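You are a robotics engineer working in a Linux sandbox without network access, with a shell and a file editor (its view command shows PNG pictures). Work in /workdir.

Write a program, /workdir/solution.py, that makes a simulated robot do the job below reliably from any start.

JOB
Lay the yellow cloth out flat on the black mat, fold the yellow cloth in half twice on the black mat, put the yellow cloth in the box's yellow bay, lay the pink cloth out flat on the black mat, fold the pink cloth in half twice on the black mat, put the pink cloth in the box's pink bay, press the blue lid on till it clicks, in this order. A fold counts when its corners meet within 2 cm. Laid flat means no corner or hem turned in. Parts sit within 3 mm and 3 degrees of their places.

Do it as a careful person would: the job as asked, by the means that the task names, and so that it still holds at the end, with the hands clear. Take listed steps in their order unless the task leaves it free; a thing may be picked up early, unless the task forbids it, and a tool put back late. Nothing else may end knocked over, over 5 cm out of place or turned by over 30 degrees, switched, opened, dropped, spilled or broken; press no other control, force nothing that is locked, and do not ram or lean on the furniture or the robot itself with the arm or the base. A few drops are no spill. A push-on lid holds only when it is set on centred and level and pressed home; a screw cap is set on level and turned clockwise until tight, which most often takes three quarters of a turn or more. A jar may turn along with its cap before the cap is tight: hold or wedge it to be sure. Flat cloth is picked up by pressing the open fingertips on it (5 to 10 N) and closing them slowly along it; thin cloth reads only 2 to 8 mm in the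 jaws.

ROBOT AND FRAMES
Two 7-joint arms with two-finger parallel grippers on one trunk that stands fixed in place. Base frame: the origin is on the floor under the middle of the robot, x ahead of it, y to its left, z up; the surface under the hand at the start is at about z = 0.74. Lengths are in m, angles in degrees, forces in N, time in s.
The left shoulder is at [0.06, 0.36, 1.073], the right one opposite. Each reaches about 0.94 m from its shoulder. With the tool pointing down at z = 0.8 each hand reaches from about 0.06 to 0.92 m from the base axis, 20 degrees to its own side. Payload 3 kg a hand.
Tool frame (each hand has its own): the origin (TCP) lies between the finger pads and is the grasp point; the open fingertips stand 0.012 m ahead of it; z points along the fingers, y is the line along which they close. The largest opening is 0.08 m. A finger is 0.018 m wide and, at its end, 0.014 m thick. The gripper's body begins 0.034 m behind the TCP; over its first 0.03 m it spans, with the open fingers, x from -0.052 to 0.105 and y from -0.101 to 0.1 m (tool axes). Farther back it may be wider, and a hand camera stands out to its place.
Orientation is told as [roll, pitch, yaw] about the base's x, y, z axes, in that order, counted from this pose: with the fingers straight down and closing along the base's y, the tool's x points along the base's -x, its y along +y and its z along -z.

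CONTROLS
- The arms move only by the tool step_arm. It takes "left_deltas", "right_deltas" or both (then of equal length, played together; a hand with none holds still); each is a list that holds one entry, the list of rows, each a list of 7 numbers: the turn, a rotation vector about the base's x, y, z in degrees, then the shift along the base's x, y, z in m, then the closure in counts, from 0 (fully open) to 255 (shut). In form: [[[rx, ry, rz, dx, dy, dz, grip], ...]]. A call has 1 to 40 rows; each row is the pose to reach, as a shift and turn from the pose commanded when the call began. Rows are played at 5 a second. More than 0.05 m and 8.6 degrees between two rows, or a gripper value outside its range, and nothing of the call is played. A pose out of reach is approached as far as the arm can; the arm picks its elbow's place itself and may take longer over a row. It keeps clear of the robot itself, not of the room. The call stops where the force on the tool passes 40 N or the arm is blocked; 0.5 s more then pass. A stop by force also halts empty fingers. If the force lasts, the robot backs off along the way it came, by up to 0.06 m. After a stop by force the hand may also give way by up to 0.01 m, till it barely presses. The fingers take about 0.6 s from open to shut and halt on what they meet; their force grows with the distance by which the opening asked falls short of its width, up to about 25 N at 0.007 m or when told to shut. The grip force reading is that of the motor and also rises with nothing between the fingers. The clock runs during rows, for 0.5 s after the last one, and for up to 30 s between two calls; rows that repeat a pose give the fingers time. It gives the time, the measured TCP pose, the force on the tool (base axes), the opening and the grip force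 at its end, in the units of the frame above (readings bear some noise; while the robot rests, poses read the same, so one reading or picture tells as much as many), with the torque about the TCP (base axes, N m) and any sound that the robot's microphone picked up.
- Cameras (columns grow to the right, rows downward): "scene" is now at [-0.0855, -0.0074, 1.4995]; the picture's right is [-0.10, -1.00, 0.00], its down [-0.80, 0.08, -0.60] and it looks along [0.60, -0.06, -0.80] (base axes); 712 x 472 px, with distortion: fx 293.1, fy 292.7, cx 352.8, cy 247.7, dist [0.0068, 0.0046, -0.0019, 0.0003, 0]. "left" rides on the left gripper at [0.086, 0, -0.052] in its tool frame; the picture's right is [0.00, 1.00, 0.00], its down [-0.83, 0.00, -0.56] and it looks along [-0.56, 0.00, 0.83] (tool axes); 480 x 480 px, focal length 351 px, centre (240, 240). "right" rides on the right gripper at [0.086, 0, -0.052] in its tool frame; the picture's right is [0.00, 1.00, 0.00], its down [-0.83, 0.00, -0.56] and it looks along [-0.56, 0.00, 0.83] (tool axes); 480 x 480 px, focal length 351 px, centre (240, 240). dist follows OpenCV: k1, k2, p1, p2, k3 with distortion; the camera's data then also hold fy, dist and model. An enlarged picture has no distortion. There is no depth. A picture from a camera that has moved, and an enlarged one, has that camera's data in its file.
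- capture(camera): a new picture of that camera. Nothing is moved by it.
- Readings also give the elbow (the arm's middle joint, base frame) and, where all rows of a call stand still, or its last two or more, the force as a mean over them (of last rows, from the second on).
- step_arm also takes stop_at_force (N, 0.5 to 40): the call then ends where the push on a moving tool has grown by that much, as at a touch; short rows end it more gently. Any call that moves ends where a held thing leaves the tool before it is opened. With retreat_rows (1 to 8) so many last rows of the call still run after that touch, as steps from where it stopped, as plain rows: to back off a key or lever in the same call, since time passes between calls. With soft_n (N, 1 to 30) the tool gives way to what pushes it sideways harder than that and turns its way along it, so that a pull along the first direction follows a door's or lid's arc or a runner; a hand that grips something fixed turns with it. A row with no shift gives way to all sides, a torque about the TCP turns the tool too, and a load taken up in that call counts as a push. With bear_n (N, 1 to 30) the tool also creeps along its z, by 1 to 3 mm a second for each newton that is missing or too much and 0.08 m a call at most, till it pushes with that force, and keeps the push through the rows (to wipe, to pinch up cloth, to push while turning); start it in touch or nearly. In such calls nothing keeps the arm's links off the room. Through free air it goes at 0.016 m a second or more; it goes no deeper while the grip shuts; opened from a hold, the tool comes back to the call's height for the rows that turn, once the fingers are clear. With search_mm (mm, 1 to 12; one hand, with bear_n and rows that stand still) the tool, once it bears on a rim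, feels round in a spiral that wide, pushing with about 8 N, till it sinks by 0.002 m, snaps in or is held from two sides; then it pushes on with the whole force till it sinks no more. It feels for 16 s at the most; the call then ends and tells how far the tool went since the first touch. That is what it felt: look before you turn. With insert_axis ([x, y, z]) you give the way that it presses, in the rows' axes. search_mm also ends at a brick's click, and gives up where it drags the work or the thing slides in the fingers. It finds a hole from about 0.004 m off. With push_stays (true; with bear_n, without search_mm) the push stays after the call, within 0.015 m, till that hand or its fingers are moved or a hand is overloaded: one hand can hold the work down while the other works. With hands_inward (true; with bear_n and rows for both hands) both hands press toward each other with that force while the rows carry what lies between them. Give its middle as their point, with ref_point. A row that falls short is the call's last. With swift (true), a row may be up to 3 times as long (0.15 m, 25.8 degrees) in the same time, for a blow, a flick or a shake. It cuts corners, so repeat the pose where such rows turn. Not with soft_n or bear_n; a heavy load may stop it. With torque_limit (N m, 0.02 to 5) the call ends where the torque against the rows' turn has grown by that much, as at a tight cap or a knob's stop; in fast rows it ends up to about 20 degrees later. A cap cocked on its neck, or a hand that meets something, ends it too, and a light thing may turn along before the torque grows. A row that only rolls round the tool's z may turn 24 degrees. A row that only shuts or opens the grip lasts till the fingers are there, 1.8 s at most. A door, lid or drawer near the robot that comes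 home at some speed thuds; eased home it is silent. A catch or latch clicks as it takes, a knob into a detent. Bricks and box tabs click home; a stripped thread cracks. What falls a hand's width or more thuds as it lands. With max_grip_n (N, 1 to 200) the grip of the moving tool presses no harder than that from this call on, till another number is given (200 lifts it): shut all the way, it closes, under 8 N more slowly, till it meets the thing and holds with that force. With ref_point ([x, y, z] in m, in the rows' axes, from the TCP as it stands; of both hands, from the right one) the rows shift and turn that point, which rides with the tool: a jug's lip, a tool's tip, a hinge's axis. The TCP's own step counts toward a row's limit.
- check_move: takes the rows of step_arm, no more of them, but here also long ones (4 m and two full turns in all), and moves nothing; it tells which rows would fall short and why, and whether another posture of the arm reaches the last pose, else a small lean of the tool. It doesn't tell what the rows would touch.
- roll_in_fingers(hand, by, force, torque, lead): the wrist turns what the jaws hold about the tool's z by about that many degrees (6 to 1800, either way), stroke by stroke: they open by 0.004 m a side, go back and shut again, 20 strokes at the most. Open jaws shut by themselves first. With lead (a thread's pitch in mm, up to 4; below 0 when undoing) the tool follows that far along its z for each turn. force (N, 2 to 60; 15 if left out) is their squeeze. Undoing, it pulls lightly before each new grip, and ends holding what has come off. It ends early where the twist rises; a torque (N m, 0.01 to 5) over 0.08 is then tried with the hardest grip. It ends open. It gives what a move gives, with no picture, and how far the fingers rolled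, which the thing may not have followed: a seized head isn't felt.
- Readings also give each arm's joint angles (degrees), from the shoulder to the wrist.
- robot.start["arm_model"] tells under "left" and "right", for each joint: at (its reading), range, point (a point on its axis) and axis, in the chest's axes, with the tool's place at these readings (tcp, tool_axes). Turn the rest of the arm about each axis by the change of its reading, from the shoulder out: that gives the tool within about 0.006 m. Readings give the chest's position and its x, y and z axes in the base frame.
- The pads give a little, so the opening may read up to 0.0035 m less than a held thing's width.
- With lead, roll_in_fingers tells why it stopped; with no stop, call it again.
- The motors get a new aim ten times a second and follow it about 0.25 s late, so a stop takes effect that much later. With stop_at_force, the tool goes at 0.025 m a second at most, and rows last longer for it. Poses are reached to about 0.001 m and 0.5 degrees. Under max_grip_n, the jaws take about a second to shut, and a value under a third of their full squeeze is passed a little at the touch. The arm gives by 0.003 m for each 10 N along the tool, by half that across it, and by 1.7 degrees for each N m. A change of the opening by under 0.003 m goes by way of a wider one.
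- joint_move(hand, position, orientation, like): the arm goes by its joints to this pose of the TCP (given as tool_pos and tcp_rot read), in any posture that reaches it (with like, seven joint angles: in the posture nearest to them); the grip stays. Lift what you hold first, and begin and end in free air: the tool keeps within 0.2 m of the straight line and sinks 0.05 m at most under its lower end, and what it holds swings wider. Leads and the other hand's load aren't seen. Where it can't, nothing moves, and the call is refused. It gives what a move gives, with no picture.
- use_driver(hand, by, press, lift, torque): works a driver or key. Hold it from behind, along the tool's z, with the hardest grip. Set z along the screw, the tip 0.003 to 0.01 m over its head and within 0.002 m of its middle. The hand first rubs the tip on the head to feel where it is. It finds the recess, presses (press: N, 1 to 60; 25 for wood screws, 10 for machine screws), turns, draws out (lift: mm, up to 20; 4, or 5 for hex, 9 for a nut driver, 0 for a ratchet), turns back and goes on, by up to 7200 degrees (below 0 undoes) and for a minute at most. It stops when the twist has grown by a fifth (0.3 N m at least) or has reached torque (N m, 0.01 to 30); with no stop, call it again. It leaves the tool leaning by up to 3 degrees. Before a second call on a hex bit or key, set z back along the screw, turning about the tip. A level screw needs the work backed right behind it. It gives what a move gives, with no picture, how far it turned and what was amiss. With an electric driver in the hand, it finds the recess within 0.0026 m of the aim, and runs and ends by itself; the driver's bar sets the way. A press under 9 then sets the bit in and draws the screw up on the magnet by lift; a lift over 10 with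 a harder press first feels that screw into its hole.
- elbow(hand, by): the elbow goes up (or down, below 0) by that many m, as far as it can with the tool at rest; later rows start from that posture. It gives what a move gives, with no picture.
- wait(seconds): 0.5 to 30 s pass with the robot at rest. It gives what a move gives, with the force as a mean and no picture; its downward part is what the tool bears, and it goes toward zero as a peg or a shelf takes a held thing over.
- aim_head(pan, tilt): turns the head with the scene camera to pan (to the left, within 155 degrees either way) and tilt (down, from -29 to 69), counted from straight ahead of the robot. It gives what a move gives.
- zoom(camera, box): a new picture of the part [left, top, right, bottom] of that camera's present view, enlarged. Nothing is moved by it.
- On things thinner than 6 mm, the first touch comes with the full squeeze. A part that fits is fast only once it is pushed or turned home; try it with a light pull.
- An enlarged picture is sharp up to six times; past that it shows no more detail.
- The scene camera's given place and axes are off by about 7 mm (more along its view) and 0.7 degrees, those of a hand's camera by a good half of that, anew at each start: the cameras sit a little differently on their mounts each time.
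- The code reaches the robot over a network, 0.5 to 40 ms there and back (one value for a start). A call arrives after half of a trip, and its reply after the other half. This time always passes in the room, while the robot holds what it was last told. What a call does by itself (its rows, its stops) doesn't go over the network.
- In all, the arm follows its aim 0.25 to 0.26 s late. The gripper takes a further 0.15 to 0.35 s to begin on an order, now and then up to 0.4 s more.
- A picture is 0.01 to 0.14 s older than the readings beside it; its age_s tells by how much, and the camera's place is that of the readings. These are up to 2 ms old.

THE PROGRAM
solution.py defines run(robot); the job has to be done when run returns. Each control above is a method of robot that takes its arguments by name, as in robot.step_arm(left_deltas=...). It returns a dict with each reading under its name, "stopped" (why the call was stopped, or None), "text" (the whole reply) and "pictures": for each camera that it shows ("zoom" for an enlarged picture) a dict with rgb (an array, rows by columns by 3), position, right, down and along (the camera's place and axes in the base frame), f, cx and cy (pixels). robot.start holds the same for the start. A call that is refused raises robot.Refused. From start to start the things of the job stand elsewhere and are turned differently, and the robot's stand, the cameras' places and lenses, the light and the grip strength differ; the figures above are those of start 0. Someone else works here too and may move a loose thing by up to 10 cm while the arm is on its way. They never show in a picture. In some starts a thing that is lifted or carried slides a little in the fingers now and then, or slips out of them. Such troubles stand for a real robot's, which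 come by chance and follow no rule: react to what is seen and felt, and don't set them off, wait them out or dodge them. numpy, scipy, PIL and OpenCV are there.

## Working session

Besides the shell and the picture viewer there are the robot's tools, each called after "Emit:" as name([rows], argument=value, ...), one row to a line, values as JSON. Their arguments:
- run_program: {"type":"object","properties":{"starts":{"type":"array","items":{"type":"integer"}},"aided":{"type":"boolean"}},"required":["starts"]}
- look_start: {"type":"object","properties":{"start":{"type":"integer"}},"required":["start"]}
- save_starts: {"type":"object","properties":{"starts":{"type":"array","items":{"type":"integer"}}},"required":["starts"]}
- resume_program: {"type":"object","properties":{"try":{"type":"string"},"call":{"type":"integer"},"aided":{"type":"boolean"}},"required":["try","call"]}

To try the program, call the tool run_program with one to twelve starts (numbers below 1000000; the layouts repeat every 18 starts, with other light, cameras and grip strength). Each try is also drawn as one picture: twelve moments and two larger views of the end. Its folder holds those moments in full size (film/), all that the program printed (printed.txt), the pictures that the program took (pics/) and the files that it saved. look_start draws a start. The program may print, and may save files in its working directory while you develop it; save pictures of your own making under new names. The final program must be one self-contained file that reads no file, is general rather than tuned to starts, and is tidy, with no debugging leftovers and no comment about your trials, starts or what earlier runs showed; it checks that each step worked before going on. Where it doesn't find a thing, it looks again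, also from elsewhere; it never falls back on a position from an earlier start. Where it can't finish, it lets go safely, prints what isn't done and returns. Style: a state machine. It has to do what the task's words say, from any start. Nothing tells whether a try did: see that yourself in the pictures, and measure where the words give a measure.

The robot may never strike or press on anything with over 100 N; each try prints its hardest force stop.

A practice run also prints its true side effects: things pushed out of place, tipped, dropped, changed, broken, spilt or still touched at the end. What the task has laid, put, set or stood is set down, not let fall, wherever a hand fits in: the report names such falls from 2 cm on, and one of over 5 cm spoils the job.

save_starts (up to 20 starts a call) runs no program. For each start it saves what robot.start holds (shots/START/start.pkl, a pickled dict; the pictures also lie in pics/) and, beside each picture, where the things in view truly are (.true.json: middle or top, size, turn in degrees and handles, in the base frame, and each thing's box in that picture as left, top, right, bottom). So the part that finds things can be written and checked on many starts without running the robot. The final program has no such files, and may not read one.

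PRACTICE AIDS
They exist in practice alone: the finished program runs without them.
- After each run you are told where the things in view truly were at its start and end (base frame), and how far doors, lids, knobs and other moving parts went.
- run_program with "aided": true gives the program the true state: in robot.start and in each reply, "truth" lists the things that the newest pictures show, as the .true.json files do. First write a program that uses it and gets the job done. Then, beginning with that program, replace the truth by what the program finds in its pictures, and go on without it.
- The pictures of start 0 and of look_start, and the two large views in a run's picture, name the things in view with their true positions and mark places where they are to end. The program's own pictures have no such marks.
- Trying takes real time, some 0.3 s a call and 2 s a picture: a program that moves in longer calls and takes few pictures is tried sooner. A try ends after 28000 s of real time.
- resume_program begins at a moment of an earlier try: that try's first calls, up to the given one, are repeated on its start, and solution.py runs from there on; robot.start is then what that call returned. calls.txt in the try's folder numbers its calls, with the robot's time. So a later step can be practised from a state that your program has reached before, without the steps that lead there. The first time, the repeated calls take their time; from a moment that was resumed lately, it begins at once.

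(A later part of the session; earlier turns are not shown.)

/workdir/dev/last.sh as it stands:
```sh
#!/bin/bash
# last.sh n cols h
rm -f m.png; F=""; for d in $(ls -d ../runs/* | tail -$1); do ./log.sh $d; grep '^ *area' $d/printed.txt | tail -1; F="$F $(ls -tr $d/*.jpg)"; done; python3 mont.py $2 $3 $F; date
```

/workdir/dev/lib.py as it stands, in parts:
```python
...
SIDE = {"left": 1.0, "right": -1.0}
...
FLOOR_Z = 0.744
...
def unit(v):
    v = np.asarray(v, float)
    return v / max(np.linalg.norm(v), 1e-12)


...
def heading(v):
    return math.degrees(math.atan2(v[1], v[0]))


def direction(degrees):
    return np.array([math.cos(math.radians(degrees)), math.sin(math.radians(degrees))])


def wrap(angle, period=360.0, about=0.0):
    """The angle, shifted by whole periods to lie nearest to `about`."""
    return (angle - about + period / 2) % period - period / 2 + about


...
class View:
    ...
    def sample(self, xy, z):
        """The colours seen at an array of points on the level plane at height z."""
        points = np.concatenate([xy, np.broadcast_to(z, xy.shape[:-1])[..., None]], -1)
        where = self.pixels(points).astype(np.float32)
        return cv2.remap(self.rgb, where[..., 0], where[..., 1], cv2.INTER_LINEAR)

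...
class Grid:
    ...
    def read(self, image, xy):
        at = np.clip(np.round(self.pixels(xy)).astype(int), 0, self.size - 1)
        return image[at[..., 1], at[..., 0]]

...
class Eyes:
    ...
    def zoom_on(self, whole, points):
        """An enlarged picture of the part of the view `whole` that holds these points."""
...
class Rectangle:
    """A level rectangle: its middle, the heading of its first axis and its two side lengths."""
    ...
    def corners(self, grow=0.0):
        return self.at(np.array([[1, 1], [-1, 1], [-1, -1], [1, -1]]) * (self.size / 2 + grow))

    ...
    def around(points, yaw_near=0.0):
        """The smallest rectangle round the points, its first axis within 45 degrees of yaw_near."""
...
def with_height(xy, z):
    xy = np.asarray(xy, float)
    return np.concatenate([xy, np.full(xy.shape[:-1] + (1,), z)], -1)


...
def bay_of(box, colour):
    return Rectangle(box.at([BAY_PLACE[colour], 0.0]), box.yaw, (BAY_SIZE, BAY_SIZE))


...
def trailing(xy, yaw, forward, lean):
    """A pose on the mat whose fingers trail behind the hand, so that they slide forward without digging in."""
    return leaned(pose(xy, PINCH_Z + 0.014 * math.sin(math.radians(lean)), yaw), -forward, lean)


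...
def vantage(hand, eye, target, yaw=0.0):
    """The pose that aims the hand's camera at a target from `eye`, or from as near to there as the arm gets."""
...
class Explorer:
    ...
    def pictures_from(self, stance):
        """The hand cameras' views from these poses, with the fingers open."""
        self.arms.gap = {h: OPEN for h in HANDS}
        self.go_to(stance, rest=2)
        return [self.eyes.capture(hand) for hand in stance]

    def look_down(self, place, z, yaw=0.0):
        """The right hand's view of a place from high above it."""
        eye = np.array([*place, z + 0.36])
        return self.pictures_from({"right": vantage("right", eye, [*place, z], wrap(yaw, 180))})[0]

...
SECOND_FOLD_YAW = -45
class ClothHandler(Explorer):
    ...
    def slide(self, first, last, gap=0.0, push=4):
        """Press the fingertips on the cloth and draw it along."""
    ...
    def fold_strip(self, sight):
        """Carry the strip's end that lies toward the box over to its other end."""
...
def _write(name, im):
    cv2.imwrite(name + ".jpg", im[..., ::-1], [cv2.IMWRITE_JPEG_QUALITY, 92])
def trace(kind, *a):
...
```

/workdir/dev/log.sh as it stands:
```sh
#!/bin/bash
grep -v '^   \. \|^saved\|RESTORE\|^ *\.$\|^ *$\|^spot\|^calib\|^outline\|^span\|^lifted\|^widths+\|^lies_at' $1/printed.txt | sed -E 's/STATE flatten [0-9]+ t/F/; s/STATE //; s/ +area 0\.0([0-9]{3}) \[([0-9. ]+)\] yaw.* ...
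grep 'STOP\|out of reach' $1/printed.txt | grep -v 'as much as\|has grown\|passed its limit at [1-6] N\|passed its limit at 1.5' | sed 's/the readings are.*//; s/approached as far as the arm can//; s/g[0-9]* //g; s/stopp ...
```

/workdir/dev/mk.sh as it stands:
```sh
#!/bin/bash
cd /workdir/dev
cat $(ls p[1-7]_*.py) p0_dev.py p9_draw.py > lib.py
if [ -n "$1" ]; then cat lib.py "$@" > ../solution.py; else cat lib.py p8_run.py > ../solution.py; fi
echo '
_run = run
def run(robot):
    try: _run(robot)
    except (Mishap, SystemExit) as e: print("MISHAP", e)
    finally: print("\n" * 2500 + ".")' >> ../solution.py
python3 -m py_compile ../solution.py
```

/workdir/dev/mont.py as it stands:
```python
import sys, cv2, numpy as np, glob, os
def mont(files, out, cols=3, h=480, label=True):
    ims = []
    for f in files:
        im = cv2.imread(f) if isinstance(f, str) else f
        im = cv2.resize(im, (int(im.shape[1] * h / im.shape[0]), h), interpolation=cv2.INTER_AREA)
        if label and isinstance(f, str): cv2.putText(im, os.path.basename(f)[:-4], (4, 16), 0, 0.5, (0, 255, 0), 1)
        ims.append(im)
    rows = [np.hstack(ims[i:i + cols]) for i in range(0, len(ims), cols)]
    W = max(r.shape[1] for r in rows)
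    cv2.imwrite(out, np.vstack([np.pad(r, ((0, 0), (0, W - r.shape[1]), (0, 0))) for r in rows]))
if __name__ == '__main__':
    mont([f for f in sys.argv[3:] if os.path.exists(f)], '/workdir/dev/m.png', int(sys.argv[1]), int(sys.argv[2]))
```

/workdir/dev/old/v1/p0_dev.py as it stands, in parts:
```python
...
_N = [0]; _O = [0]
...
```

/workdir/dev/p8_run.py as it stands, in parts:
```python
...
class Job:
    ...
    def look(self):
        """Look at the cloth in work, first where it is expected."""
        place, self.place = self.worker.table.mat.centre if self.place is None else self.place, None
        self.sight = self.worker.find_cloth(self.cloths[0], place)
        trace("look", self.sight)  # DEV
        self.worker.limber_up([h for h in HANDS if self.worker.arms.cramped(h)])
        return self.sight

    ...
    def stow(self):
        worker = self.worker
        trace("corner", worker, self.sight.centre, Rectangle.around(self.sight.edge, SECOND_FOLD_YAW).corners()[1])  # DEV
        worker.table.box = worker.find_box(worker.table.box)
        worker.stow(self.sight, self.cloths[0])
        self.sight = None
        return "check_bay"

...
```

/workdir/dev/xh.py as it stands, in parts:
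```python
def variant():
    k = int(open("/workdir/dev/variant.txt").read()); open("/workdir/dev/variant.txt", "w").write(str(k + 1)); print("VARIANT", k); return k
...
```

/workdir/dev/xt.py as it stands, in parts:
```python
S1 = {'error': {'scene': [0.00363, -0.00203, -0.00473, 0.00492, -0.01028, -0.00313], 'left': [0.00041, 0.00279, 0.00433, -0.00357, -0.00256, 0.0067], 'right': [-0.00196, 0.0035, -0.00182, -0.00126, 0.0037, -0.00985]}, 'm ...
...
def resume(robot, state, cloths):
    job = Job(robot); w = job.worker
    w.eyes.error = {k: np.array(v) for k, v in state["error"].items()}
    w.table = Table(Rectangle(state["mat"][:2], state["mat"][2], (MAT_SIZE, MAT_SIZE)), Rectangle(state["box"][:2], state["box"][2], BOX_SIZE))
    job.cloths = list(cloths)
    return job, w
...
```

```bash
cd /workdir/dev; ls ../runs/119_start100/*.jpg | xargs -n1 basename | tr '\n' ' '; echo; grep -n 'STATE\|scooped\|area' ../runs/119_start100/printed.txt | cut -c1-120 | tr '\n' ';' | sed 's/STATE//g' | cut -c1-5000; echo; tail -3 ../runs/119_start100/calls.txt | cut -c1-200; awk '{print $3}' ../runs/119_start100/calls.txt | sort | uniq -c | sort -rn | head -5; head -5 ../runs/119_start100/calls.txt | cut -c1-200
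```

```text
02_drag.jpg 03_spread.jpg 04_pluck.jpg 05_spread.jpg 06_spread.jpg 07_spread.jpg 08_spread.jpg 09_slide.jpg 10_stroke.jpg 11_slide.jpg 12_slide.jpg 13_flat.jpg 14_own01r.jpg 14_strip.jpg 15_drag.jpg 15_packet.jpg 16_drag.jpg 17_drag.jpg 18_spread.jpg 19_spread.jpg 20_spread.jpg 21_slide.jpg 22_slide.jpg 23_slide.jpg 24_spread.jpg 25_slide.jpg 26_flat.jpg 27_own02r.jpg 27_strip.jpg 28_corner.jpg 28_packet.jpg 29_own03r.jpg 31_bay.jpg 32_drag.jpg 33_spread.jpg 34_spread.jpg 35_spread.jpg 36_spread.jpg 37_spread.jpg 38_spread.jpg 39_slide.jpg 40_splay.jpg 40_stroke.jpg 41_flat.jpg 42_own04r.jpg 42_strip.jpg 43_own05r.jpg 43_strip.jpg 44_corner.jpg 44_packet.jpg 45_own06r.jpg 47_bay.jpg 
1: survey 1 t 0;13: begin_cloth 1 t 14;18: flatten 1 t 21;35: flatten 2 t 52;38:   area 0.0233 [0.1263 0.2679] yaw -43 fill 0.689 at [0.611 0.071];58: flatten 3 t 84;61:   area 0.0242 [0.1087 0.2507] yaw -3 fill 0.886 at [0.49  0.082];76: flatten 4 t 112;79:   area 0.0236 [0.133  0.2564] yaw -33 fill 0.691 at [0.592 0.093];99: flatten 5 t 145;102:   area 0.0316 [0.247 0.213] yaw -39 fill 0.600 at [0.714 0.1  ];120: flatten 6 t 178;123:   area 0.0468 [0.2313 0.251 ] yaw 4 fill 0.807 at [0.564 0.077];149: flatten 7 t 220;152:   area 0.0465 [0.2252 0.2512] yaw 14 fill 0.821 at [0.661 0.038];170: flatten 8 t 250;173:   area 0.0525 [0.2394 0.2516] yaw -0 fill 0.871 at [0.55  0.074];181: flatten 9 t 266;184:   area 0.0625 [0.254  0.2561] yaw -1 fill 0.960 at [0.605 0.071];194: flatten 10 t 282;197:   area 0.0617 [0.2512 0.2592] yaw -1 fill 0.948 at [0.608 0.077];206: flatten 11 t 297;209:   area 0.0635 [0.2557 0.2557] yaw -1 fill 0.971 at [0.629 0.072];219: flatten 12 t 315;222:   area 0.0641 [0.2584 0.2558] yaw -0 fill 0.969 at [0.586 0.073];225: fold_once 1 t 318;239: check_strip 1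 t 344;242:   area 0.0318 [0.2582 0.1266] yaw -40 fill 0.971 at [0.592 0.071];243: fold_again 1 t 347;250:scooped 0.0107;254: check_packet 1 t 368;257:   area 0.0193 [0.1802 0.1528] yaw -36 fill 0.699 at [0.539 0.129];258: flatten 13 t 370;279: flatten 14 t 399;282:   area 0.0194 [0.1568 0.1722] yaw 39 fill 0.718 at [0.519 0.138];297: flatten 15 t 429;300:   area 0.0156 [0.1197 0.1946] yaw -29 fill 0.669 at [0.609 0.109];315: flatten 16 t 458;318:   area 0.0337 [0.3138 0.1674] yaw 27 fill 0.641 at [0.595 0.083];339: flatten 17 t 490;342:   area 0.0304 [0.2473 0.241 ] yaw -45 fill 0.511 at [0.678 0.102];361: flatten 18 t 522;364:   area 0.0486 [0.2334 0.2433] yaw 3 fill 0.855 at [0.555 0.08 ];382: flatten 19 t 550;385:   area 0.0500 [0.2364 0.2441] yaw 0 fill 0.866 at [0.63  0.086];393: flatten 20 t 566;396:   area 0.0540 [0.2535 0.2517] yaw -6 fill 0.847 at [0.606 0.063];404: flatten 21 t 582;407:   area 0.0575 [0.2538 0.2543] yaw -4 fill 0.891 at [0.588 0.064];416: flatten 22 t 597;419:   area 0.0597 [0.2542 0.255 ] yaw -1 fill 0.921 at [0.571 0.069];436: flatten 23 t 627;439:   area 0.0545 [0.2223 0.2553] yaw 1 fill 0.960 at [0.563 0.069];447: flatten 24 t 644;450:   area 0.0637 [0.2563 0.2557] yaw -0 fill 0.973 at [0.596 0.07 ];453: fold_once 2 t 647;467: check_strip 2 t 672;470:   area 0.0313 [0.2558 0.1267] yaw -40 fill 0.966 at [0.593 0.072];471: fold_again 2 t 676;478:scooped 0.0089;482: check_packet 2 t 696;485:   area 0.0162 [0.13   0.1278] yaw -39 fill 0.978 at [0.542 0.111];486: stow 1 t 697;498:scooped 0.0098;503: check_bay 1 t 727;511: begin_cloth 1 t 733;516: flatten 1 t 739;533: flatten 2 t 767;536:   area 0.0271 [0.1523 0.2862] yaw -35 fill 0.621 at [0.608 0.085];554: flatten 3 t 798;557:   area 0.0279 [0.1491 0.2798] yaw 10 fill 0.670 at [0.5   0.071];578: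 flatten 4 t 828;581:   area 0.0256 [0.1419 0.2827] yaw 9 fill 0.638 at [0.503 0.071];599: flatten 5 t 861;602:   area 0.0219 [0.1315 0.2925] yaw 4 fill 0.569 at [0.577 0.066];624: flatten 6 t 894;627:   area 0.0238 [0.1878 0.2713] yaw -34 fill 0.467 at [0.651 0.099];646: flatten 7 t 930;649:   area 0.0411 [0.2115 0.2519] yaw 10 fill 0.771 at [0.589 0.091];669: flatten 8 t 966;672:   area 0.0529 [0.2253 0.2585] yaw -0 fill 0.909 at [0.639 0.079];681: flatten 9 t 985;684:   area 0.0638 [0.2544 0.2573] yaw 1 fill 0.974 at [0.59  0.072];696: flatten 10 t 1008;699:   area 0.0634 [0.253  0.2569] yaw 1 fill 0.976 at [0.591 0.073];702: fold_once 1 t 1011;716: check_strip 1 t 1037;719:   area 0.0313 [0.2583 0.1236] yaw -39 fill 0.979 at [0.592 0.071];720: fold_again 1 t 1040;727:scooped 0.003;734: check_strip 2 t 1059;737:   area 0.0313 [0.2581 0.1245] yaw -41 fill 0.974 at [0.609 0.056];738: fold_again 2 t 1061;745:scooped 0.01;749: check_packet 1 t 1085;752:   area 0.0164 [0.1305 0.129 ] yaw -42 fill 0.976 at [0.56  0.099];753: stow 1 t 1086;765:scooped 0.0072;771: check_bay 1 t 1117;779: close_box 1 t 1122;821: check_lid 1 t 1162;

916 1163.2 s step_arm
917 1163.2 s capture
918 1165.8 s step_arm
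    918 s
1 1.8 s step_arm
2 1.8 s capture
3 2.0 s capture
4 2.0 s zoom
5 4.2 s step_arm
```

```bash
cd /workdir/dev; rm -f m.png; python3 mont.py 5 330 $(ls -tr ../runs/119_start100/*.jpg | grep 'strip\|packet\|corner\|bay\|own')
```

```text
(no output)
```

View /workdir/dev/m.png

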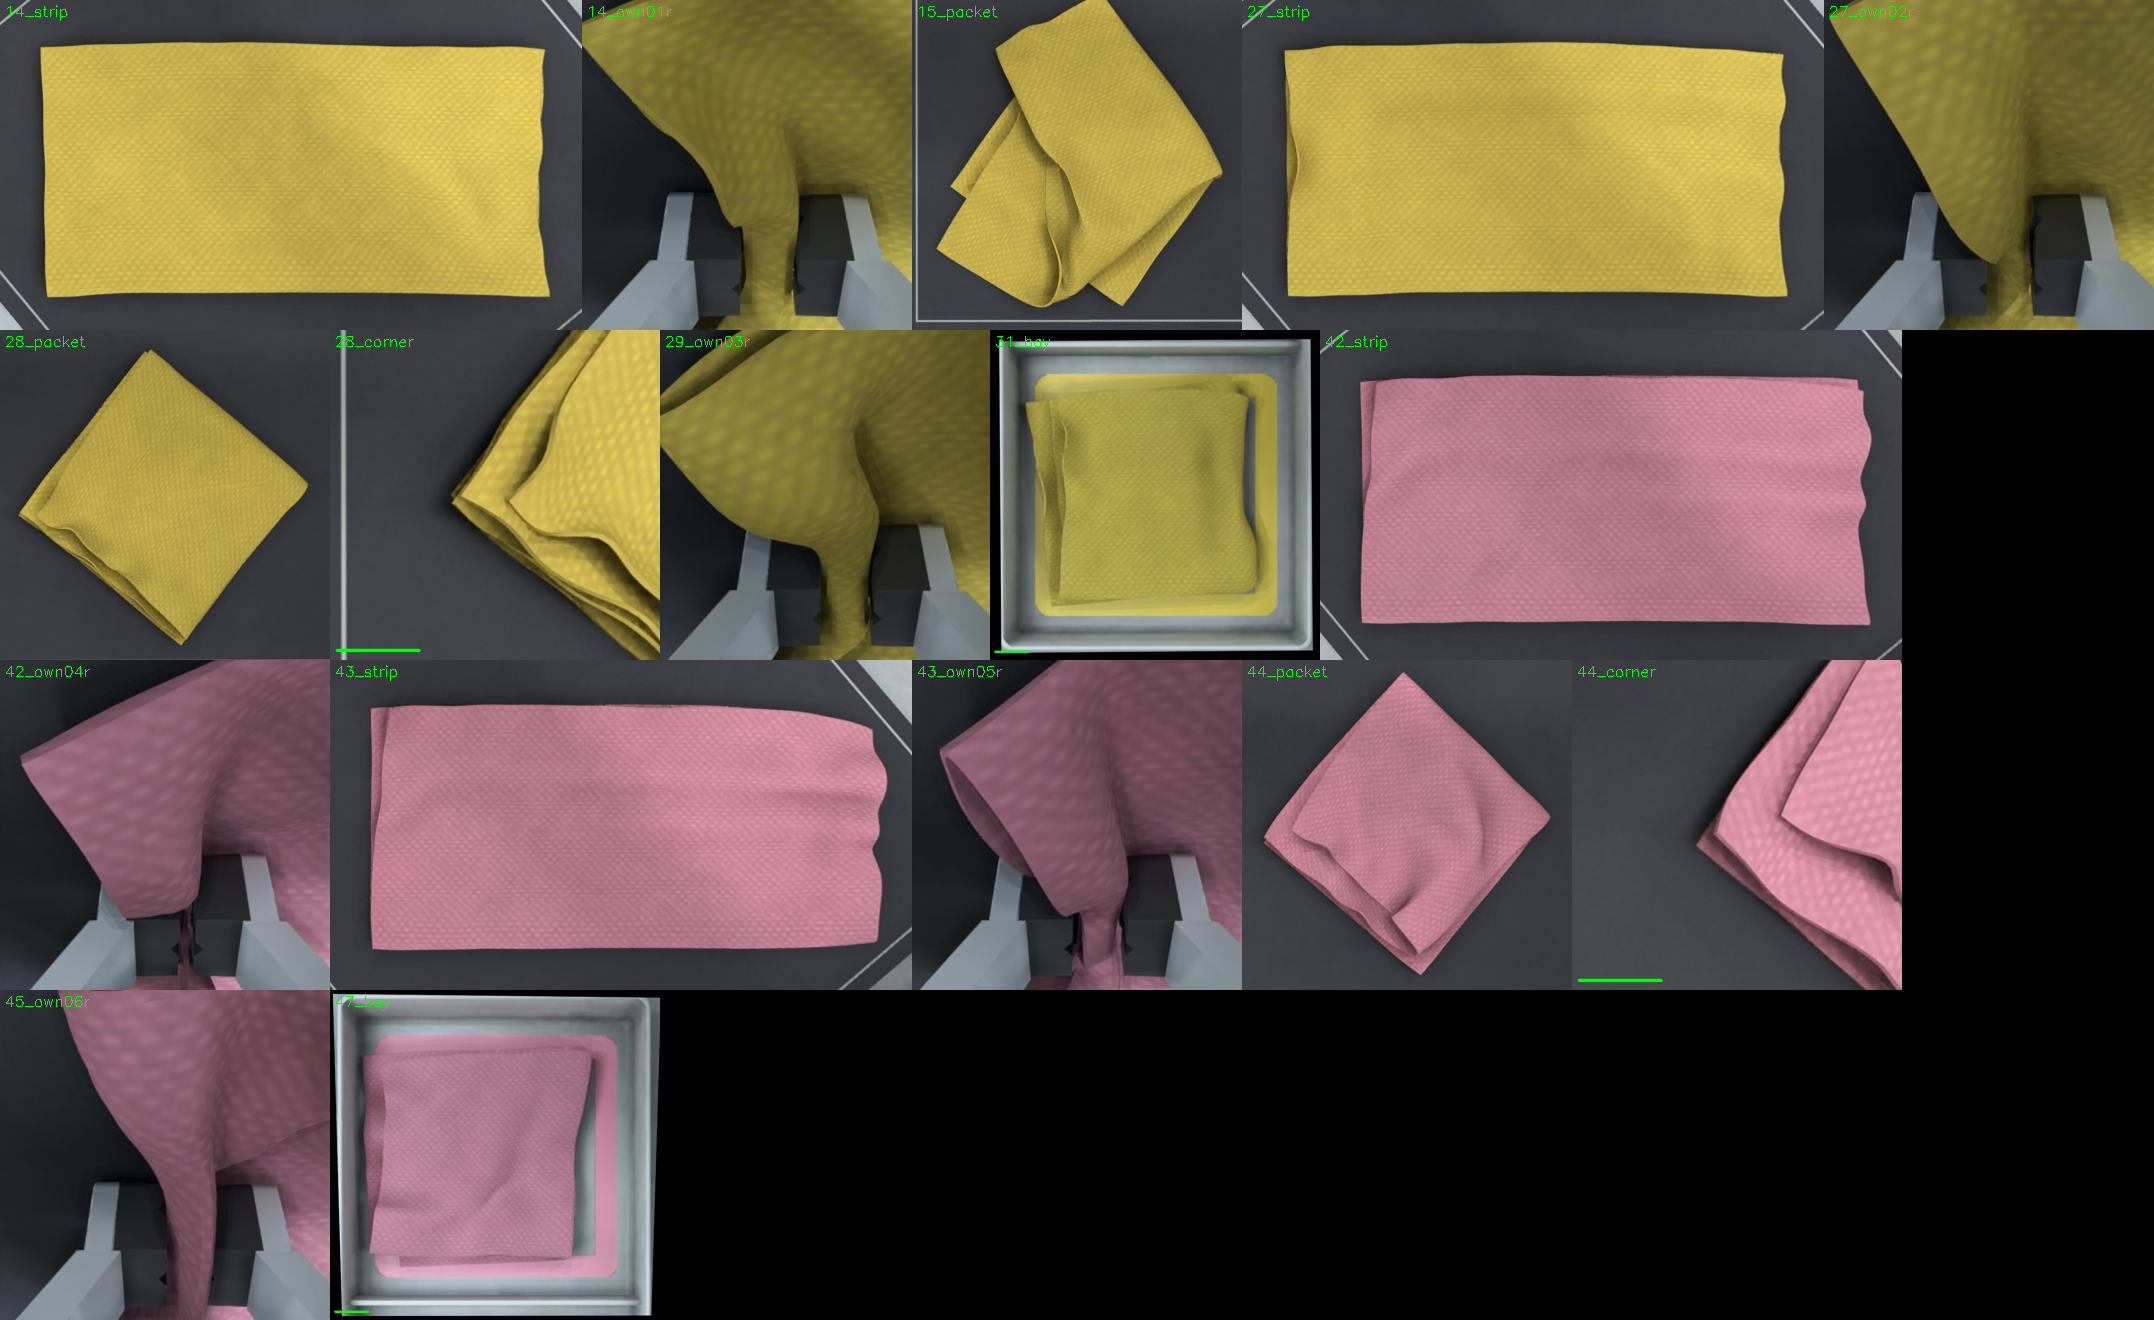

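```bash
cd /workdir/dev; ls old old/* | head -80 | tr '\n' ' '; echo; for f in e30 e33 e36 e39 e41 e43 e44 e45 e46 e47 e48; do echo "== $f"; cut -c1-200 $f.py | head -22; done; ls -d ../runs/* | sed 's/.*\///' | tr '\n' ' '
```

```text
old/e1.py old/e10.py old/e11.py old/e12.py old/e13.py old/e14.py old/e15.py old/e16.py old/e17.py old/e2.py old/e20.py old/e21.py old/e22.py old/e23.py old/e24.py old/e25.py old/e26.py old/e27.py old/e28.py old/e29.py old/e3.py old/e4.py old/e5.py old/e6.py old/e7.py old/e8.py old/e9.py old/m0.png old/m1.png old/m2.png old/old_p2.txt old/p4_old.txt old/p5_v2.py old/p5_v3.py old/p8_v1.py old/t1.py old/t2.py old/t3.py old/t4.py old/t5.py old/t6.py old/t7.py old/t8.py old/x1.py old/x2.py old/x3.py old/xf.py old/xh.py old/xlib.py old/xs.py old/xt.py old/xw.py  old: e1.py e10.py e11.py e12.py e13.py e14.py e15.py e16.py e17.py e2.py e20.py e21.py e22.py e23.py e24.py e25.py e26.py e27.py e28.py e29.py e3.py e4.py e5.py e6.py e7.py e8.py 
== e30
def run(robot):
    job, w = resume(robot, S1, ["pink"])
    job.look(); print(job.fold_once()); print(job.fold_again())
    trace("corner", w, job.sight, Rectangle.around(job.sight.edge, SECOND_FOLD_YAW).corners()[1])
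    w.stow(job.sight, "pink"); w.table.box = w.find_box(w.table.box)
    bay = bay_of(w.table.box, "pink").centre
    v = w.look_down(bay, FLOOR_Z); trace("save", "inbay", dict(whole=v, fine=w.eyes.zoom_on(v, with_height(bay_of(w.table.box, "pink").corners(0.02), FLOOR_Z)), box=w.table.box))
    job.cloths = []
    job.run("close_box")
== e33
def run(robot):
    job, w = resume(robot, S1, ["pink"]); arms = w.arms
    s = job.look()
    hem, spine = s.side_middles(FIRST_FOLD_YAW - 90); inward = unit(spine - hem)
    hem = w.bare_lower_hem("pink", hem, inward)
    keep = []
    for inset in (0.006, 0.010, 0.003, 0.008, 0.006):
        pair = Pair({"left": Grip(hem + inward * inset), "right": Grip(spine - inward * 0.012)}, lean=22)
        poses = pair.pinches()
        w.set_jaws({h: FOLD_GAP for h in HANDS}); w.go_to({h: above(p, 0.075) for h, p in poses.items()})
        w.set_fingertips(poses); v0 = w.eyes.zoom("left", [130, 200, 350, 420]); _write("%02d_a%d" % (len(keep) + 2, inset * 1000), v0.rgb)
        print("off", inset, (arms.measured("left") - poses["left"]).round(4))
        w.work_jaws(HANDS, 0.0); v1 = w.eyes.zoom("left", [130, 200, 350, 420]); _write("%02d_b%d" % (len(keep) + 2, inset * 1000), v1.rgb)
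        print("widths", [arms.width(h) for h in HANDS], (arms.measured("left") - poses["left"]).round(4))
        keep.append(dict(v0=v0, v1=v1, hem=hem, inward=inward))
        w.work_jaws(HANDS, FOLD_GAP)
        arms.move({h: [arms.shifted(h, dz=0.015), arms.shifted(h, dz=0.06)] for h in HANDS})
        hem = w.bare_lower_hem("pink", hem, inward)
    trace("save", "cusp", dict(keep=keep))
== e36
def run(robot):
    job, w = resume(robot, S1, ["pink"]); arms = w.arms
    for h in HANDS: arms.gap[h] = FOLD_GAP
    tips_pic(w)
    for g in (0.027, 0.02, 0.013, 0.007, 0.0):
        w.work_jaws(HANDS, g); tips_pic(w, "_%d" % (g * 1000)); print([arms.width(h) for h in HANDS])
    base = {h: arms.aim[h].copy() for h in HANDS}
    arms.move({h: drawn_back(base[h], 0.003) for h in HANDS}); arms.set_gap({h: FOLD_GAP for h in HANDS}); tips_pic(w, "_open")
    w.touch_down(HANDS); tips_pic(w, "_down")
    for g in (0.018, 0.0):
        w.work_jaws(HANDS, g); tips_pic(w, "_%d" % (g * 1000)); print([arms.width(h) for h in HANDS])
    arms.move({h: above(arms.aim[h], 0.025) for h in HANDS}); tips_pic(w, "_up"); print([arms.width(h) for h in HANDS])
    pair = Pair({h: Grip(arms.aim[h][:2]) for h in HANDS}, lean=22)
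    half = CLOTH_SIZE / 2; yaw = SECOND_FOLD_YAW; forward = direction(yaw); centre = w.table.mat.centre + [0, 0.02]
    w.carry([pair.at(pair.centre, pair.yaw, half + 0.015)], step=0.03); own(w, "left")
    start = centre - forward * (half / 2 + 0.05)
    w.carry(pair.swing(start, yaw, (half + 0.015,) * 2)[1:], rest=3)
    w.carry([pair.at(centre + forward * (half / 2 - 0.018), yaw, 0.02), pair.at(centre + forward * (half / 2 - 0.006), yaw, 0.008)], step=0.025)
    w.release(HANDS, 0.03)
    s = job.look(); trace("shape", "packet", s)
    r = Rectangle.around(s.edge, SECOND_FOLD_YAW)
    side_view(w, r.at([0, 0.06]), 45); side_view(w, r.at([-0.06, 0]), 135)
== e39
def run(robot):
    job, w = resume(robot, S1, ["pink"]); arms = w.arms; h = "left"
    s = job.look()
    hem, spine = s.side_middles(FIRST_FOLD_YAW - 90); inward = unit(spine - hem); along = perp(inward)
    hem = w.bare_lower_hem("pink", hem, inward)
    def pic():
        v = w.eyes.zoom(h, [80, 190, 400, 510 - 30][:3] + [480]); _W[0] += 1
        v = w.eyes.zoom(h, [70, 140, 410, 480]); _write("%02d_w%02d" % (_N[0], _W[0]), v.rgb[180:330])
    for inset in (0.005, 0.008, 0.011, -0.006):
        p = Pair({"left": Grip(hem + inward * inset - 0.003 * along), "right": Grip(spine)}, lean=22).pinches()["left"]
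        if inset == 0.005: w.hover({h: p}, 0.05)
        arms.move({h: [above(p, d) for d in (0.02, 0.01, 0.005)]}, rest=2)
        try:
            for k in range(3):
                arms.play({h: [arms.aim[h]] * 3}, bear_n=5, insert_axis=[0, 0, -1])
                if arms.force(h)[2] > 2: break
        except robot.Refused as e:
            print(e); w.set_fingertips({h: p})
        m = arms.measured(h); print(inset, "z", m[2], "in %.4f" % ((m[:2] - p[:2]) @ inward), "F", arms.force(h), "lever %.0f" % (1000 * lever(w, h))); pic()
        arms.move({h: arms.shifted(h, dz=0.02)})
== e41
def run(robot):
    job, w = resume(robot, S1, ["pink"]); k = variant()
    hem, inward = strip_frame(job)
    upper, square, bared = see_hem(w, "pink", hem, inward)
    p = hem_pose(upper, square, 0.003, 22)
    hem_trial(w, p, 0.066, 5, [(0, 0.054), (0, 0.042), (0, 0.03), (0, 0.0)])
== e43
def run(robot):
    global SPINE_INSET
    job, w = resume(robot, S1, ["pink"]); k = variant()
    SPINE_INSET = (0.004, -0.001, 0.008)[k]
    job.look(); print(job.fold_again()); print(job.check_packet())
    r = Rectangle.around(job.sight.edge, SECOND_FOLD_YAW)
    side_view(w, r.at([-0.04, 0.06]), 75, half=0.05)
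== e44
def run(robot):
    global SCOOP_REACH, SCOOP_LEAN
    job, w = resume(robot, S1, ["yellow"]); k = variant()
    SCOOP_REACH, SCOOP_LEAN = ((0.028, 10), (0.042, 8), (0.028, 13))[k]
    s = w.find_cloth("pink", w.table.mat.centre); trace("shape", "packet", s)
    w.stow(s, "yellow"); bay = bay_of(w.table.box, "yellow")
    trace("inbay", w, w.look_down(bay.centre, FLOOR_Z, bay.yaw), bay)
== e45
def run(robot):
    job, w = resume(robot, S22, ["yellow"]); k = variant(); arms = w.arms
    s, c, depth, out = ear_pic(job, np.array([0.77, 0.2]))
    rub(w, "left", c - out * (depth + 0.017), c - out * (depth + 0.045))
    s, c2, depth, out = ear_pic(job, c, "in")
    tip = s.edge[np.argmax(s.edge @ out)]
    rub(w, "left", tip - out * 0.025, tip + out * 0.0)
    s, c2, depth, out = ear_pic(job, c, "out")
== e46
VAR = [dict(reach=0.033, mode="sweep"), dict(reach=0.029, mode="sweep", side=0.005), dict(reach=0.033, mode="old", side=-0.005), dict(reach=0.026, mode="old")]
def run(robot):
    global parked
    job, w = resume(robot, S1, ["pink"]); k = variant(); arms = w.arms; v = VAR[k]; print(v)
    s = job.look(); reach = v["reach"]
    r = Rectangle.around(s.edge, SECOND_FOLD_YAW); out = r.axes[0]; fw = -out
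    c = r.centre + perp(out) * v.get("side", 0.0)
    near, far = s.edge_toward(c, out), s.edge_toward(c, -out); mid = (near + far) / 2
    yaw = wrap(heading(out) + 90, 180)
    old = parked; parked = lambda h: watch(w, mid) if h == "left" else old(h)
    scoop2(w, near, out, yaw, reach, v.get("lean", 3.5)); snap(w, x=(0, 200))
    R = dist(near, far) / 2 - reach
    def at(u, z, lean): return {"right": leaned(pose(mid + fw * u, PINCH_Z + z, yaw), fw, lean)}
    if v["mode"] == "old":
        w.carry([at(-R + 0.012, 0.022, 4), at(-R * 0.4, 0.045, 0), at(0, 0.05, -10), at(R * 0.6, 0.04, -20), at(R - 0.004, 0.02, -20)], step=0.02); snap(w, x=(200, 480))
        arms.set_gap({"right": 0.014}); snap(w, x=(200, 480))
        arms.move({"right": [arms.shifted("right", *(fw * 0.012), 0.008), arms.shifted("right", *(fw * 0.03), 0.03), arms.shifted("right", *(fw * 0.03), 0.08)]}, step=0.015)
    else:
        w.carry([at(-R + 0.012, 0.022, 4), at(-R * 0.4, 0.045, 4), at(0, 0.05, 4), at(R * 0.6, 0.04, 4), at(R - 0.004, 0.016, 4)], step=0.02); snap(w, x=(200, 480))
        arms.set_gap({"right": 0.045}); snap(w, x=(200, 480))
        arms.move({"right": [at(R + 0.035, 0.018, 8)["right"], at(R + 0.06, 0.022, 8)["right"], at(R + 0.065, 0.08, 8)["right"]]}, step=0.015)
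    snap(w, x=(200, 480)); parked = old
== e47
VAR = [[(0.036, 0.007, 3.5), (0.030, 0.007, 3.5), (0.036, 0.004, 2), (0.036, 0.010, 5), (0.030, 0.005, 2), (0.033, 0.007, 3.5)]]
def run(robot):
    global parked
    job, w = resume(robot, S1, ["pink"]); k = variant(); arms = w.arms; old = parked
    for n, (reach, clear, lean) in enumerate(VAR[k]):
        s = job.look()
        r = Rectangle.around(s.edge, SECOND_FOLD_YAW); out = r.axes[0]
        c = r.centre + perp(out) * (0.0, 0.006, -0.006)[n % 3]
        near = s.edge_toward(c, out); yaw = wrap(heading(out) + 90, 180)
        parked = lambda h: watch(w, near - out * 0.02, elev=20) if h == "left" else old(h)
        print("T", reach, clear, lean)
        scoop2(w, near, out, yaw, reach, lean, clear=clear); snap(w, x=(130, 350))
        held = arms.aim["right"]
        arms.move({"right": above(held, 0.03)}, rest=1); snap(w, x=(130, 350)); print("lifted", arms.width("right"))
        arms.move({"right": held + [*(out * reach * 0.8), 0.012, 0, 0, 0]})
        arms.set_gap({"right": 0.04}); arms.move({"right": arms.shifted("right", dz=0.06)}); snap(w, x=(130, 350))
        parked = old
== e48
VAR = [(0.001, (0.036, 3.5, 0.007), 0.036, 1.0), (0.001, (0.042, 3.5, 0.007), 0.04, 1.0), (0.001, (0.030, 3.5, 0.007), 0.03, 1.0)]
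def run(robot):
    global parked
    job, w = resume(robot, S1, ["pink"]); v = VAR[variant()]; print(v); OVERSHOOT[0] = v[0]; STOW_SCOOP[:] = v[1]; arms = w.arms
    for _ in range(3):
        try: w.fold_strip(job.look()); break
        except Mishap as e: print(e)
    s = job.look()
    packet = Rectangle.around(s.edge, SECOND_FOLD_YAW); out = packet.axes[0]; near = s.edge_toward(packet.centre, out)
    bay = bay_of(w.table.box, "pink")
    w.scoop(near, out, *STOW_SCOOP)
    plan = w.table.plan_stow(arms.aim["right"], out, "pink")
    w.carry([{"right": p + [0, -0.008 * min(i / 10, 1), 0, 0, 0, 0]} for i, p in enumerate(plan)], step=0.025)
    def pic(): _W[0] += 1; _write("%02d_w%02d" % (_N[0], _W[0]), w.eyes.capture("right").rgb)
    pic()
    w.touch_down(["right"], 4); pic()
    gap = v[2]; start = arms.aim["right"]; back = w.table.box.axes[1]
    gaps = list(np.linspace(0.005, gap, 7))
    arms.play({"right": [start + [*(back * v[3] * (g - 0.005) / 2), 0, 0, 0, 0] for g in gaps + [gap]]}, {"right": gaps[1:] + [gap] * 2}, bear_n=4, max_grip_n=200); pic()
    arms.move({"right": [arms.shifted("right", dz=0.015), arms.shifted("right", dz=0.08)]})
    view = w.look_down(bay.centre, FLOOR_Z, bay.yaw); trace("inbay", w, view, bay)
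002_start1 003_start1 004_start1 004_start2 004_start3 004_start4 005_start1 005_start3 006_start2 006_start3 007_start16 007_start3 007_start4 007_start5 008_start16 009_start16 010_start16 010_start3 010_start4 010_start5 011_start5 012_start5 013_start5 014_start5 015_start5 016_start5 017_start5 018_start5 019_start5 020_start5 021_start5 022_start5 023_start0 023_start1 023_start2 023_start3 024_start0 024_start1 025_start1 026_start1 027_start0 027_start1 027_start2 027_start3 028_start1 029_start1 030_start1 031_start1 032_start1 033_start1 034_start1 035_start1 036_start1 037_start1 038_start1 039_start3 039_start4 040_start3 041_start3 042_start0 042_start4 043_start1 044_start1 045_start1 046_start1 047_start1 048_start1 049_start1 050_start1 051_start1 052_start1 053_start1 054_start1 055_start1 056_start1 057_start1 058_start1 059_start1 060_start1 061_start1 062_start1 063_start1 064_start1 065_start1 066_start1 067_start1 068_start1 069_start1 070_start1 071_start1 072_start1 073_start1 074_start4 075_start18 075_start22 076_start1 077_start1 078_start1 079_start1 080_start22 081_start19 081_start25 082_start1 083_start1 084_start1 085_start1 086_start1 087_start1 088_start1 089_start1 090_start1 091_start1 092_start1 093_start1 094_start1 095_start1 096_start1 097_start1 098_start1 099_start1 100_start1 101_start1 102_start1 103_start1 104_start1 105_start1 106_start1 107_start1 108_start1 109_start0 109_start4 110_start4 111_start4 112_start4 113_start4 114_start4 115_start0 115_start1 115_start2 115_start4 116_start2 116_start4 117_start2 117_start3 117_start4 117_start5 118_start0 118_start2 118_start4 118_start5 119_start100 119_start101 120_start101 
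```

```bash
cd /workdir/dev; rm -f m.png; ls ../runs/0[89]*/*corner.jpg ../runs/10*/*corner.jpg ../runs/119*/*corner.jpg | wc -l; python3 mont.py 8 240 $(ls ../runs/09*/*corner.jpg ../runs/10*/*corner.jpg ../runs/119*/*corner.jpg ../runs/10*/*bay.jpg 2>/dev/null| tail -32); grep -n "def lies_in_bay" -A22 p3_box.py
```

```text
4
64:def lies_in_bay(view, bay, colour):
65-    """Whether a view from above shows a cloth that fills its bay's frame and keeps within the bay's walls."""
66-    grid = Grid(bay.centre, 0.16, 0.001)
67-    beyond = bay.outside(grid.points)
68-    low, high = (colour_mask(view.from_above(grid, z), colour) for z in (FLOOR_Z + 0.006, RIM_Z))
69-    cloth = [blob for blob in blobs(opened(high, 2), 400) if (blob & (beyond < 0)).any()]
70-    trace("bay", low[beyond < -0.028].mean(), [beyond[blob].max() for blob in cloth])  # DEV
71-    return low[beyond < -0.028].mean() > 0.8 and all(beyond[blob].max() < 0.003 for blob in cloth)
72-
73-
74-def bright_line(profiles):
75-    grey = ndimage.gaussian_filter1d(np.log(profiles.sum(2) + 10), 3.0, axis=1)
76-    return grey - np.maximum(np.roll(grey, 16, 1), np.roll(grey, -16, 1))
77-
78-
79-def end_of_blue(profiles):
80-    blueness = np.log(profiles[..., 2] + 10) - np.log(profiles[..., :2].mean(2) + 10)
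81-    return -8 * ndimage.gaussian_filter1d(blueness, 3.0, axis=1, order=1)
82-
83-
84-def on_plate(p, local):
85-    """Points on a flat thing at the pose p, from their places along its length and its width."""
86-    return p[:3] + np.asarray(local, float) @ (tool_axes(p) @ TOOL_DOWN)[:, :2].Tls: cannot access '../runs/10*/*corner.jpg': No such file or directory
```

View /workdir/dev/m.png

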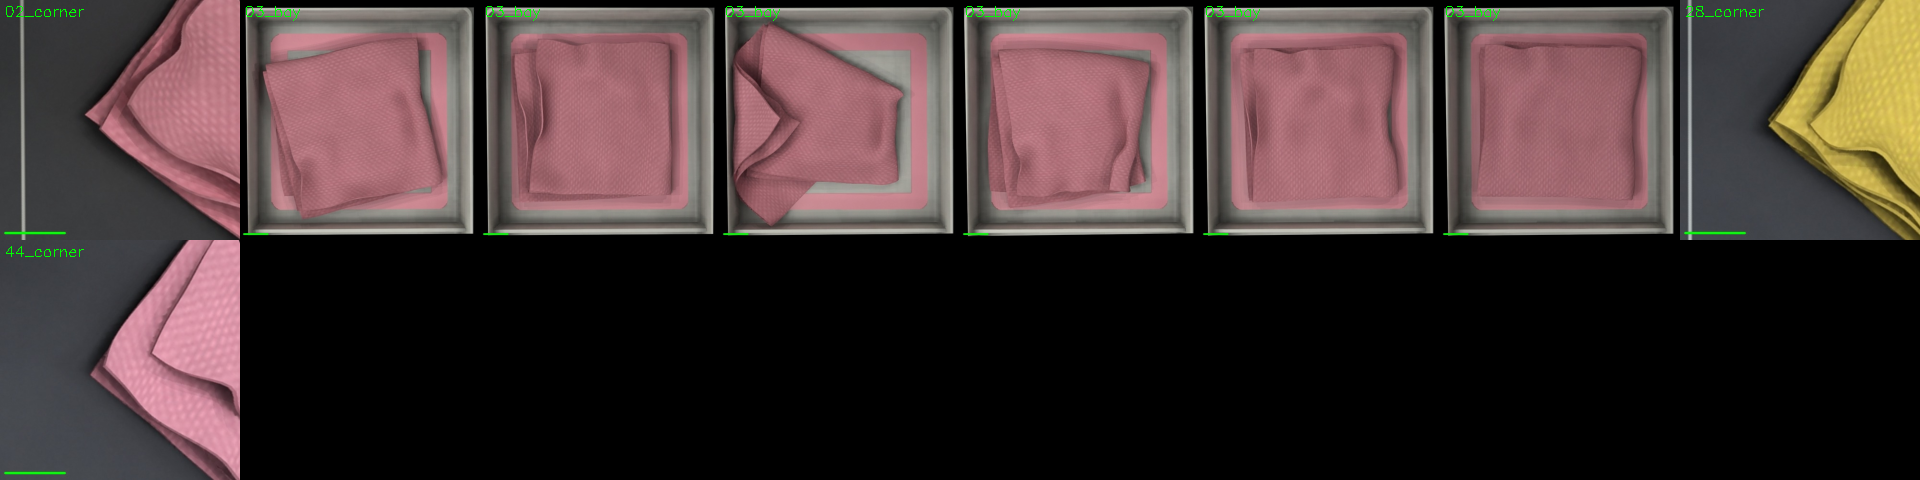

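```bash
cd /workdir/dev; python3 - <<'E'
import re
L=open('../runs/119_start100/printed.txt').read().split('\n')
last=(0,0); pic=0; st=0; n=0; sim=0; saved=False
for l in L:
    m=re.match(r'   \. t=([\d.]+) r(\d+)',l)
    if m:
        t,r=float(m[1]),float(m[2])
        st+=r-last[1]; sim+=t-last[0]; last=(t,r)
    m=re.match(r'saved \S+ real (\d+)',l)
    if m:
        pic+=float(m[1])-last[1]; n+=1; last=(last[0],float(m[1]))
print(pic,n,st,sim)
E
awk '{print $4}' ../runs/119_start100/calls.txt | sort | uniq -c; sed -n 243,257p ../runs/119_start100/printed.txt | sed -E 's/L \[.*R \[/R [/; s/e\[[^]]*\]//g' | cut -c1-250; grep -n "" ../runs/056_start1/calls.txt | sed -n 252,256p
```

```text
255.0 51 1752.0 1165.8
    103 capture
    518 step_arm
    297 zoom
STATE fold_again 1 t 347
   . t=351.8 r533 R [0.576, -0.05, 1.04] [25, 25, 0] F[0, 0, 0] w0.0368 g0  {'max_grip_n': 200} 
   . t=353.9 r534 R [0.681, -0.003, 0.823] [4, 0, 50] F[0, 1, 0] w0.0368 g0  {'swift': True} 
   . t=356.0 r537 R [0.68, -0.003, 0.759] [4, 0, 50] F[0, 0, -1] w0.0368 g0   
   . t=357.1 r540 R [0.68, -0.003, 0.756] [4, 0, 50] F[-4, -2, 8] w0.0362 g0  {'bear_n': 6} 
   . t=359.2 r546 R [0.67, 0.006, 0.756] [4, 0, 51] F[1, -1, 5] w0.0115 g4  {'bear_n': 6, 'max_grip_n': 200} 
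   . t=360.9 r550 R [0.67, 0.006, 0.756] [4, 0, 51] F[0, -2, 4] w0.0107 g14  {'bear_n': 6, 'max_grip_n': 18} 
scooped 0.0107
   . t=364.1 r561 R [0.516, 0.133, 0.766] [4, 0, 50] F[0, 0, 0] w0.0107 g14   
   . t=365.4 r566 R [0.516, 0.135, 0.766] [4, 0, 50] F[0, 0, 0] w0.0448 g0   
   . t=367.8 r576 R [0.466, 0.175, 0.831] [8, 0, 50] F[0, 1, 0] w0.0448 g0   
STATE check_packet 1 t 368
   . t=369.5 r578 R [0.577, -0.051, 1.035] [25, 26, 0] F[1, -1, 0] w0.0797 g0  {'swift': True} 
saved 15_sight real 583
   area 0.0193 [0.1802 0.1528] yaw -36 fill 0.699 at [0.539 0.129]
252:252 291.1 s step_arm
253:253 292.2 s step_arm
254:254 295.5 s step_arm
255:255 295.5 s capture
256:256 295.5 s capture
```

```bash
cd /workdir/dev; cat > xc.py <<'E'
def corner_set(w, c, out, h, n="", offs=(0.05, 0.12)):
    views = []
    for d in offs:
        v = w.pictures_from({h: vantage(h, np.array([*(c + out * d), 0.97]), [*(c - out * 0.02), 0.748])})[0]
        views.append(w.eyes.zoom_on(v, with_height(Rectangle(c - out * 0.025, 0, (0.1, 0.1)).corners(), 0.748)))
    trace("save", "corners", dict(views=views, c=c, out=out))
    u, v = np.meshgrid(np.arange(-0.015, 0.07, 0.00025), np.arange(-0.015, 0.07, 0.00025))
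    a, b = -direction(heading(out) + 45), -direction(heading(out) - 45)
    im = np.hstack([z.sample(c + u[..., None] * a + v[..., None] * b, 0.748) for z in views]).copy()
    cv2.line(im, (5, 5), (85, 5), (0, 255, 0), 2)
    _write("%02d_c%s" % (_N[0], n), im)
def nudge(w, h, c, out, shift, inset=0.04, push=2.5, lean=15):
    go = unit(shift); yaw = wrap(heading(go), 180, -SIDE[h] * 45)
    a = c - out * inset
    w.slide(*({h: trailing(p, yaw, go, lean) + [0, 0, 0.005, 0, 0, 0]} for p in (a, a + shift)), push=push)
E
cat > e54.py <<'E'
def run(robot):
    job, w = resume(robot, S1, ["pink"]); k = variant(); arms = w.arms
    for _ in range(3):
        try: w.fold_strip(job.look()); break
        except Mishap as e: print(e)
    s = job.look(); trace("shape", "packet", s)
    r = Rectangle.around(s.edge, SECOND_FOLD_YAW); c = r.corners()[1]; out = unit(c - r.centre)
    corner_set(w, c, out, "left", "fold")
    nudge(w, "left", c, out, out * 0.012)
    corner_set(w, c, out, "left", "nudged")
    s = job.look(); trace("shape", "packet", s)
    w.stow(s, "pink"); bay = bay_of(w.table.box, "pink")
    view = w.look_down(bay.centre, FLOOR_Z, bay.yaw); trace("inbay", w, view, bay)
    out = unit([1, 1]); c = bay.centre + out * 0.093
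    corner_set(w, c, out, "right", "bay", (-0.02, 0.03))
    nudge(w, "right", c, out, np.array([0, 0.008]), inset=0.055)
    corner_set(w, c, out, "right", "baynudged", (-0.02, 0.03))
E
echo 0 > variant.txt; ./mk.sh p8_run.py xt.py xh.py xc.py e54.py
```

```text
(no output)
```

Emit:
resume_program(try="056_start1", call=254)

```text
start 1: the program ran to its end; ended at 382 s after 88 calls; force stops 0; side effects: none; picture: runs/121_start1/film.png
truly, at the start (base frame, m): yellow cloth middle [0.449, 0.402, 0.761]; black mat top [0.545, 0.07, 0.742], turned -90.0 degrees; box's yellow bay top [0.467, -0.205, 0.744], turned -90.0 degrees; pink cloth middle [0.72, 0.404, 0.755]; box's pink bay top [0.642, -0.205, 0.744], turned -90.0 degrees; blue lid middle [0.555, -0.412, 0.757], turned -93.0 degrees; grey wipe box middle [0.555, -0.205, 0.76], turned -90.0 degrees; folded work t-shirt middle [0.575, 0.728, 0.769], turned -89.0 degrees; folded work t-shirt middle [0.571, 0.718, 0.749], turned -91.0 degrees
truly, at the end (base frame, m): yellow cloth middle [0.449, 0.402, 0.761]; black mat top [0.545, 0.07, 0.742], turned -90.0 degrees; box's yellow bay top [0.467, -0.205, 0.744], turned -90.0 degrees; pink cloth middle [0.639, -0.211, 0.75]; box's pink bay top [0.642, -0.205, 0.744], turned -90.0 degrees; blue lid middle [0.555, -0.412, 0.757], turned -93.0 degrees; grey wipe box middle [0.555, -0.205, 0.76], turned -90.0 degrees; folded work t-shirt middle [0.575, 0.728, 0.769], turned -89.0 degrees; folded work t-shirt middle [0.571, 0.718, 0.749], turned -91.0 degrees


























































































































































































































































































































































































































































































































































































































































































































































































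







































































































































































































































































































































































































































































































































































































































































































































































































































































































































































































































































































































































































































































































































































































































































































































































































































































































































































































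.
```

```bash
cd /workdir/dev; ./last.sh 1 3 340
```

```text
VARIANT 0;a319;scooped 54;a159;a161;scooped 43;

   area 0.0161 [0.1319 0.1276] yaw -40 fill 0.958 at [0.479 0.126]
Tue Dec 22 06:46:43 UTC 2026
```

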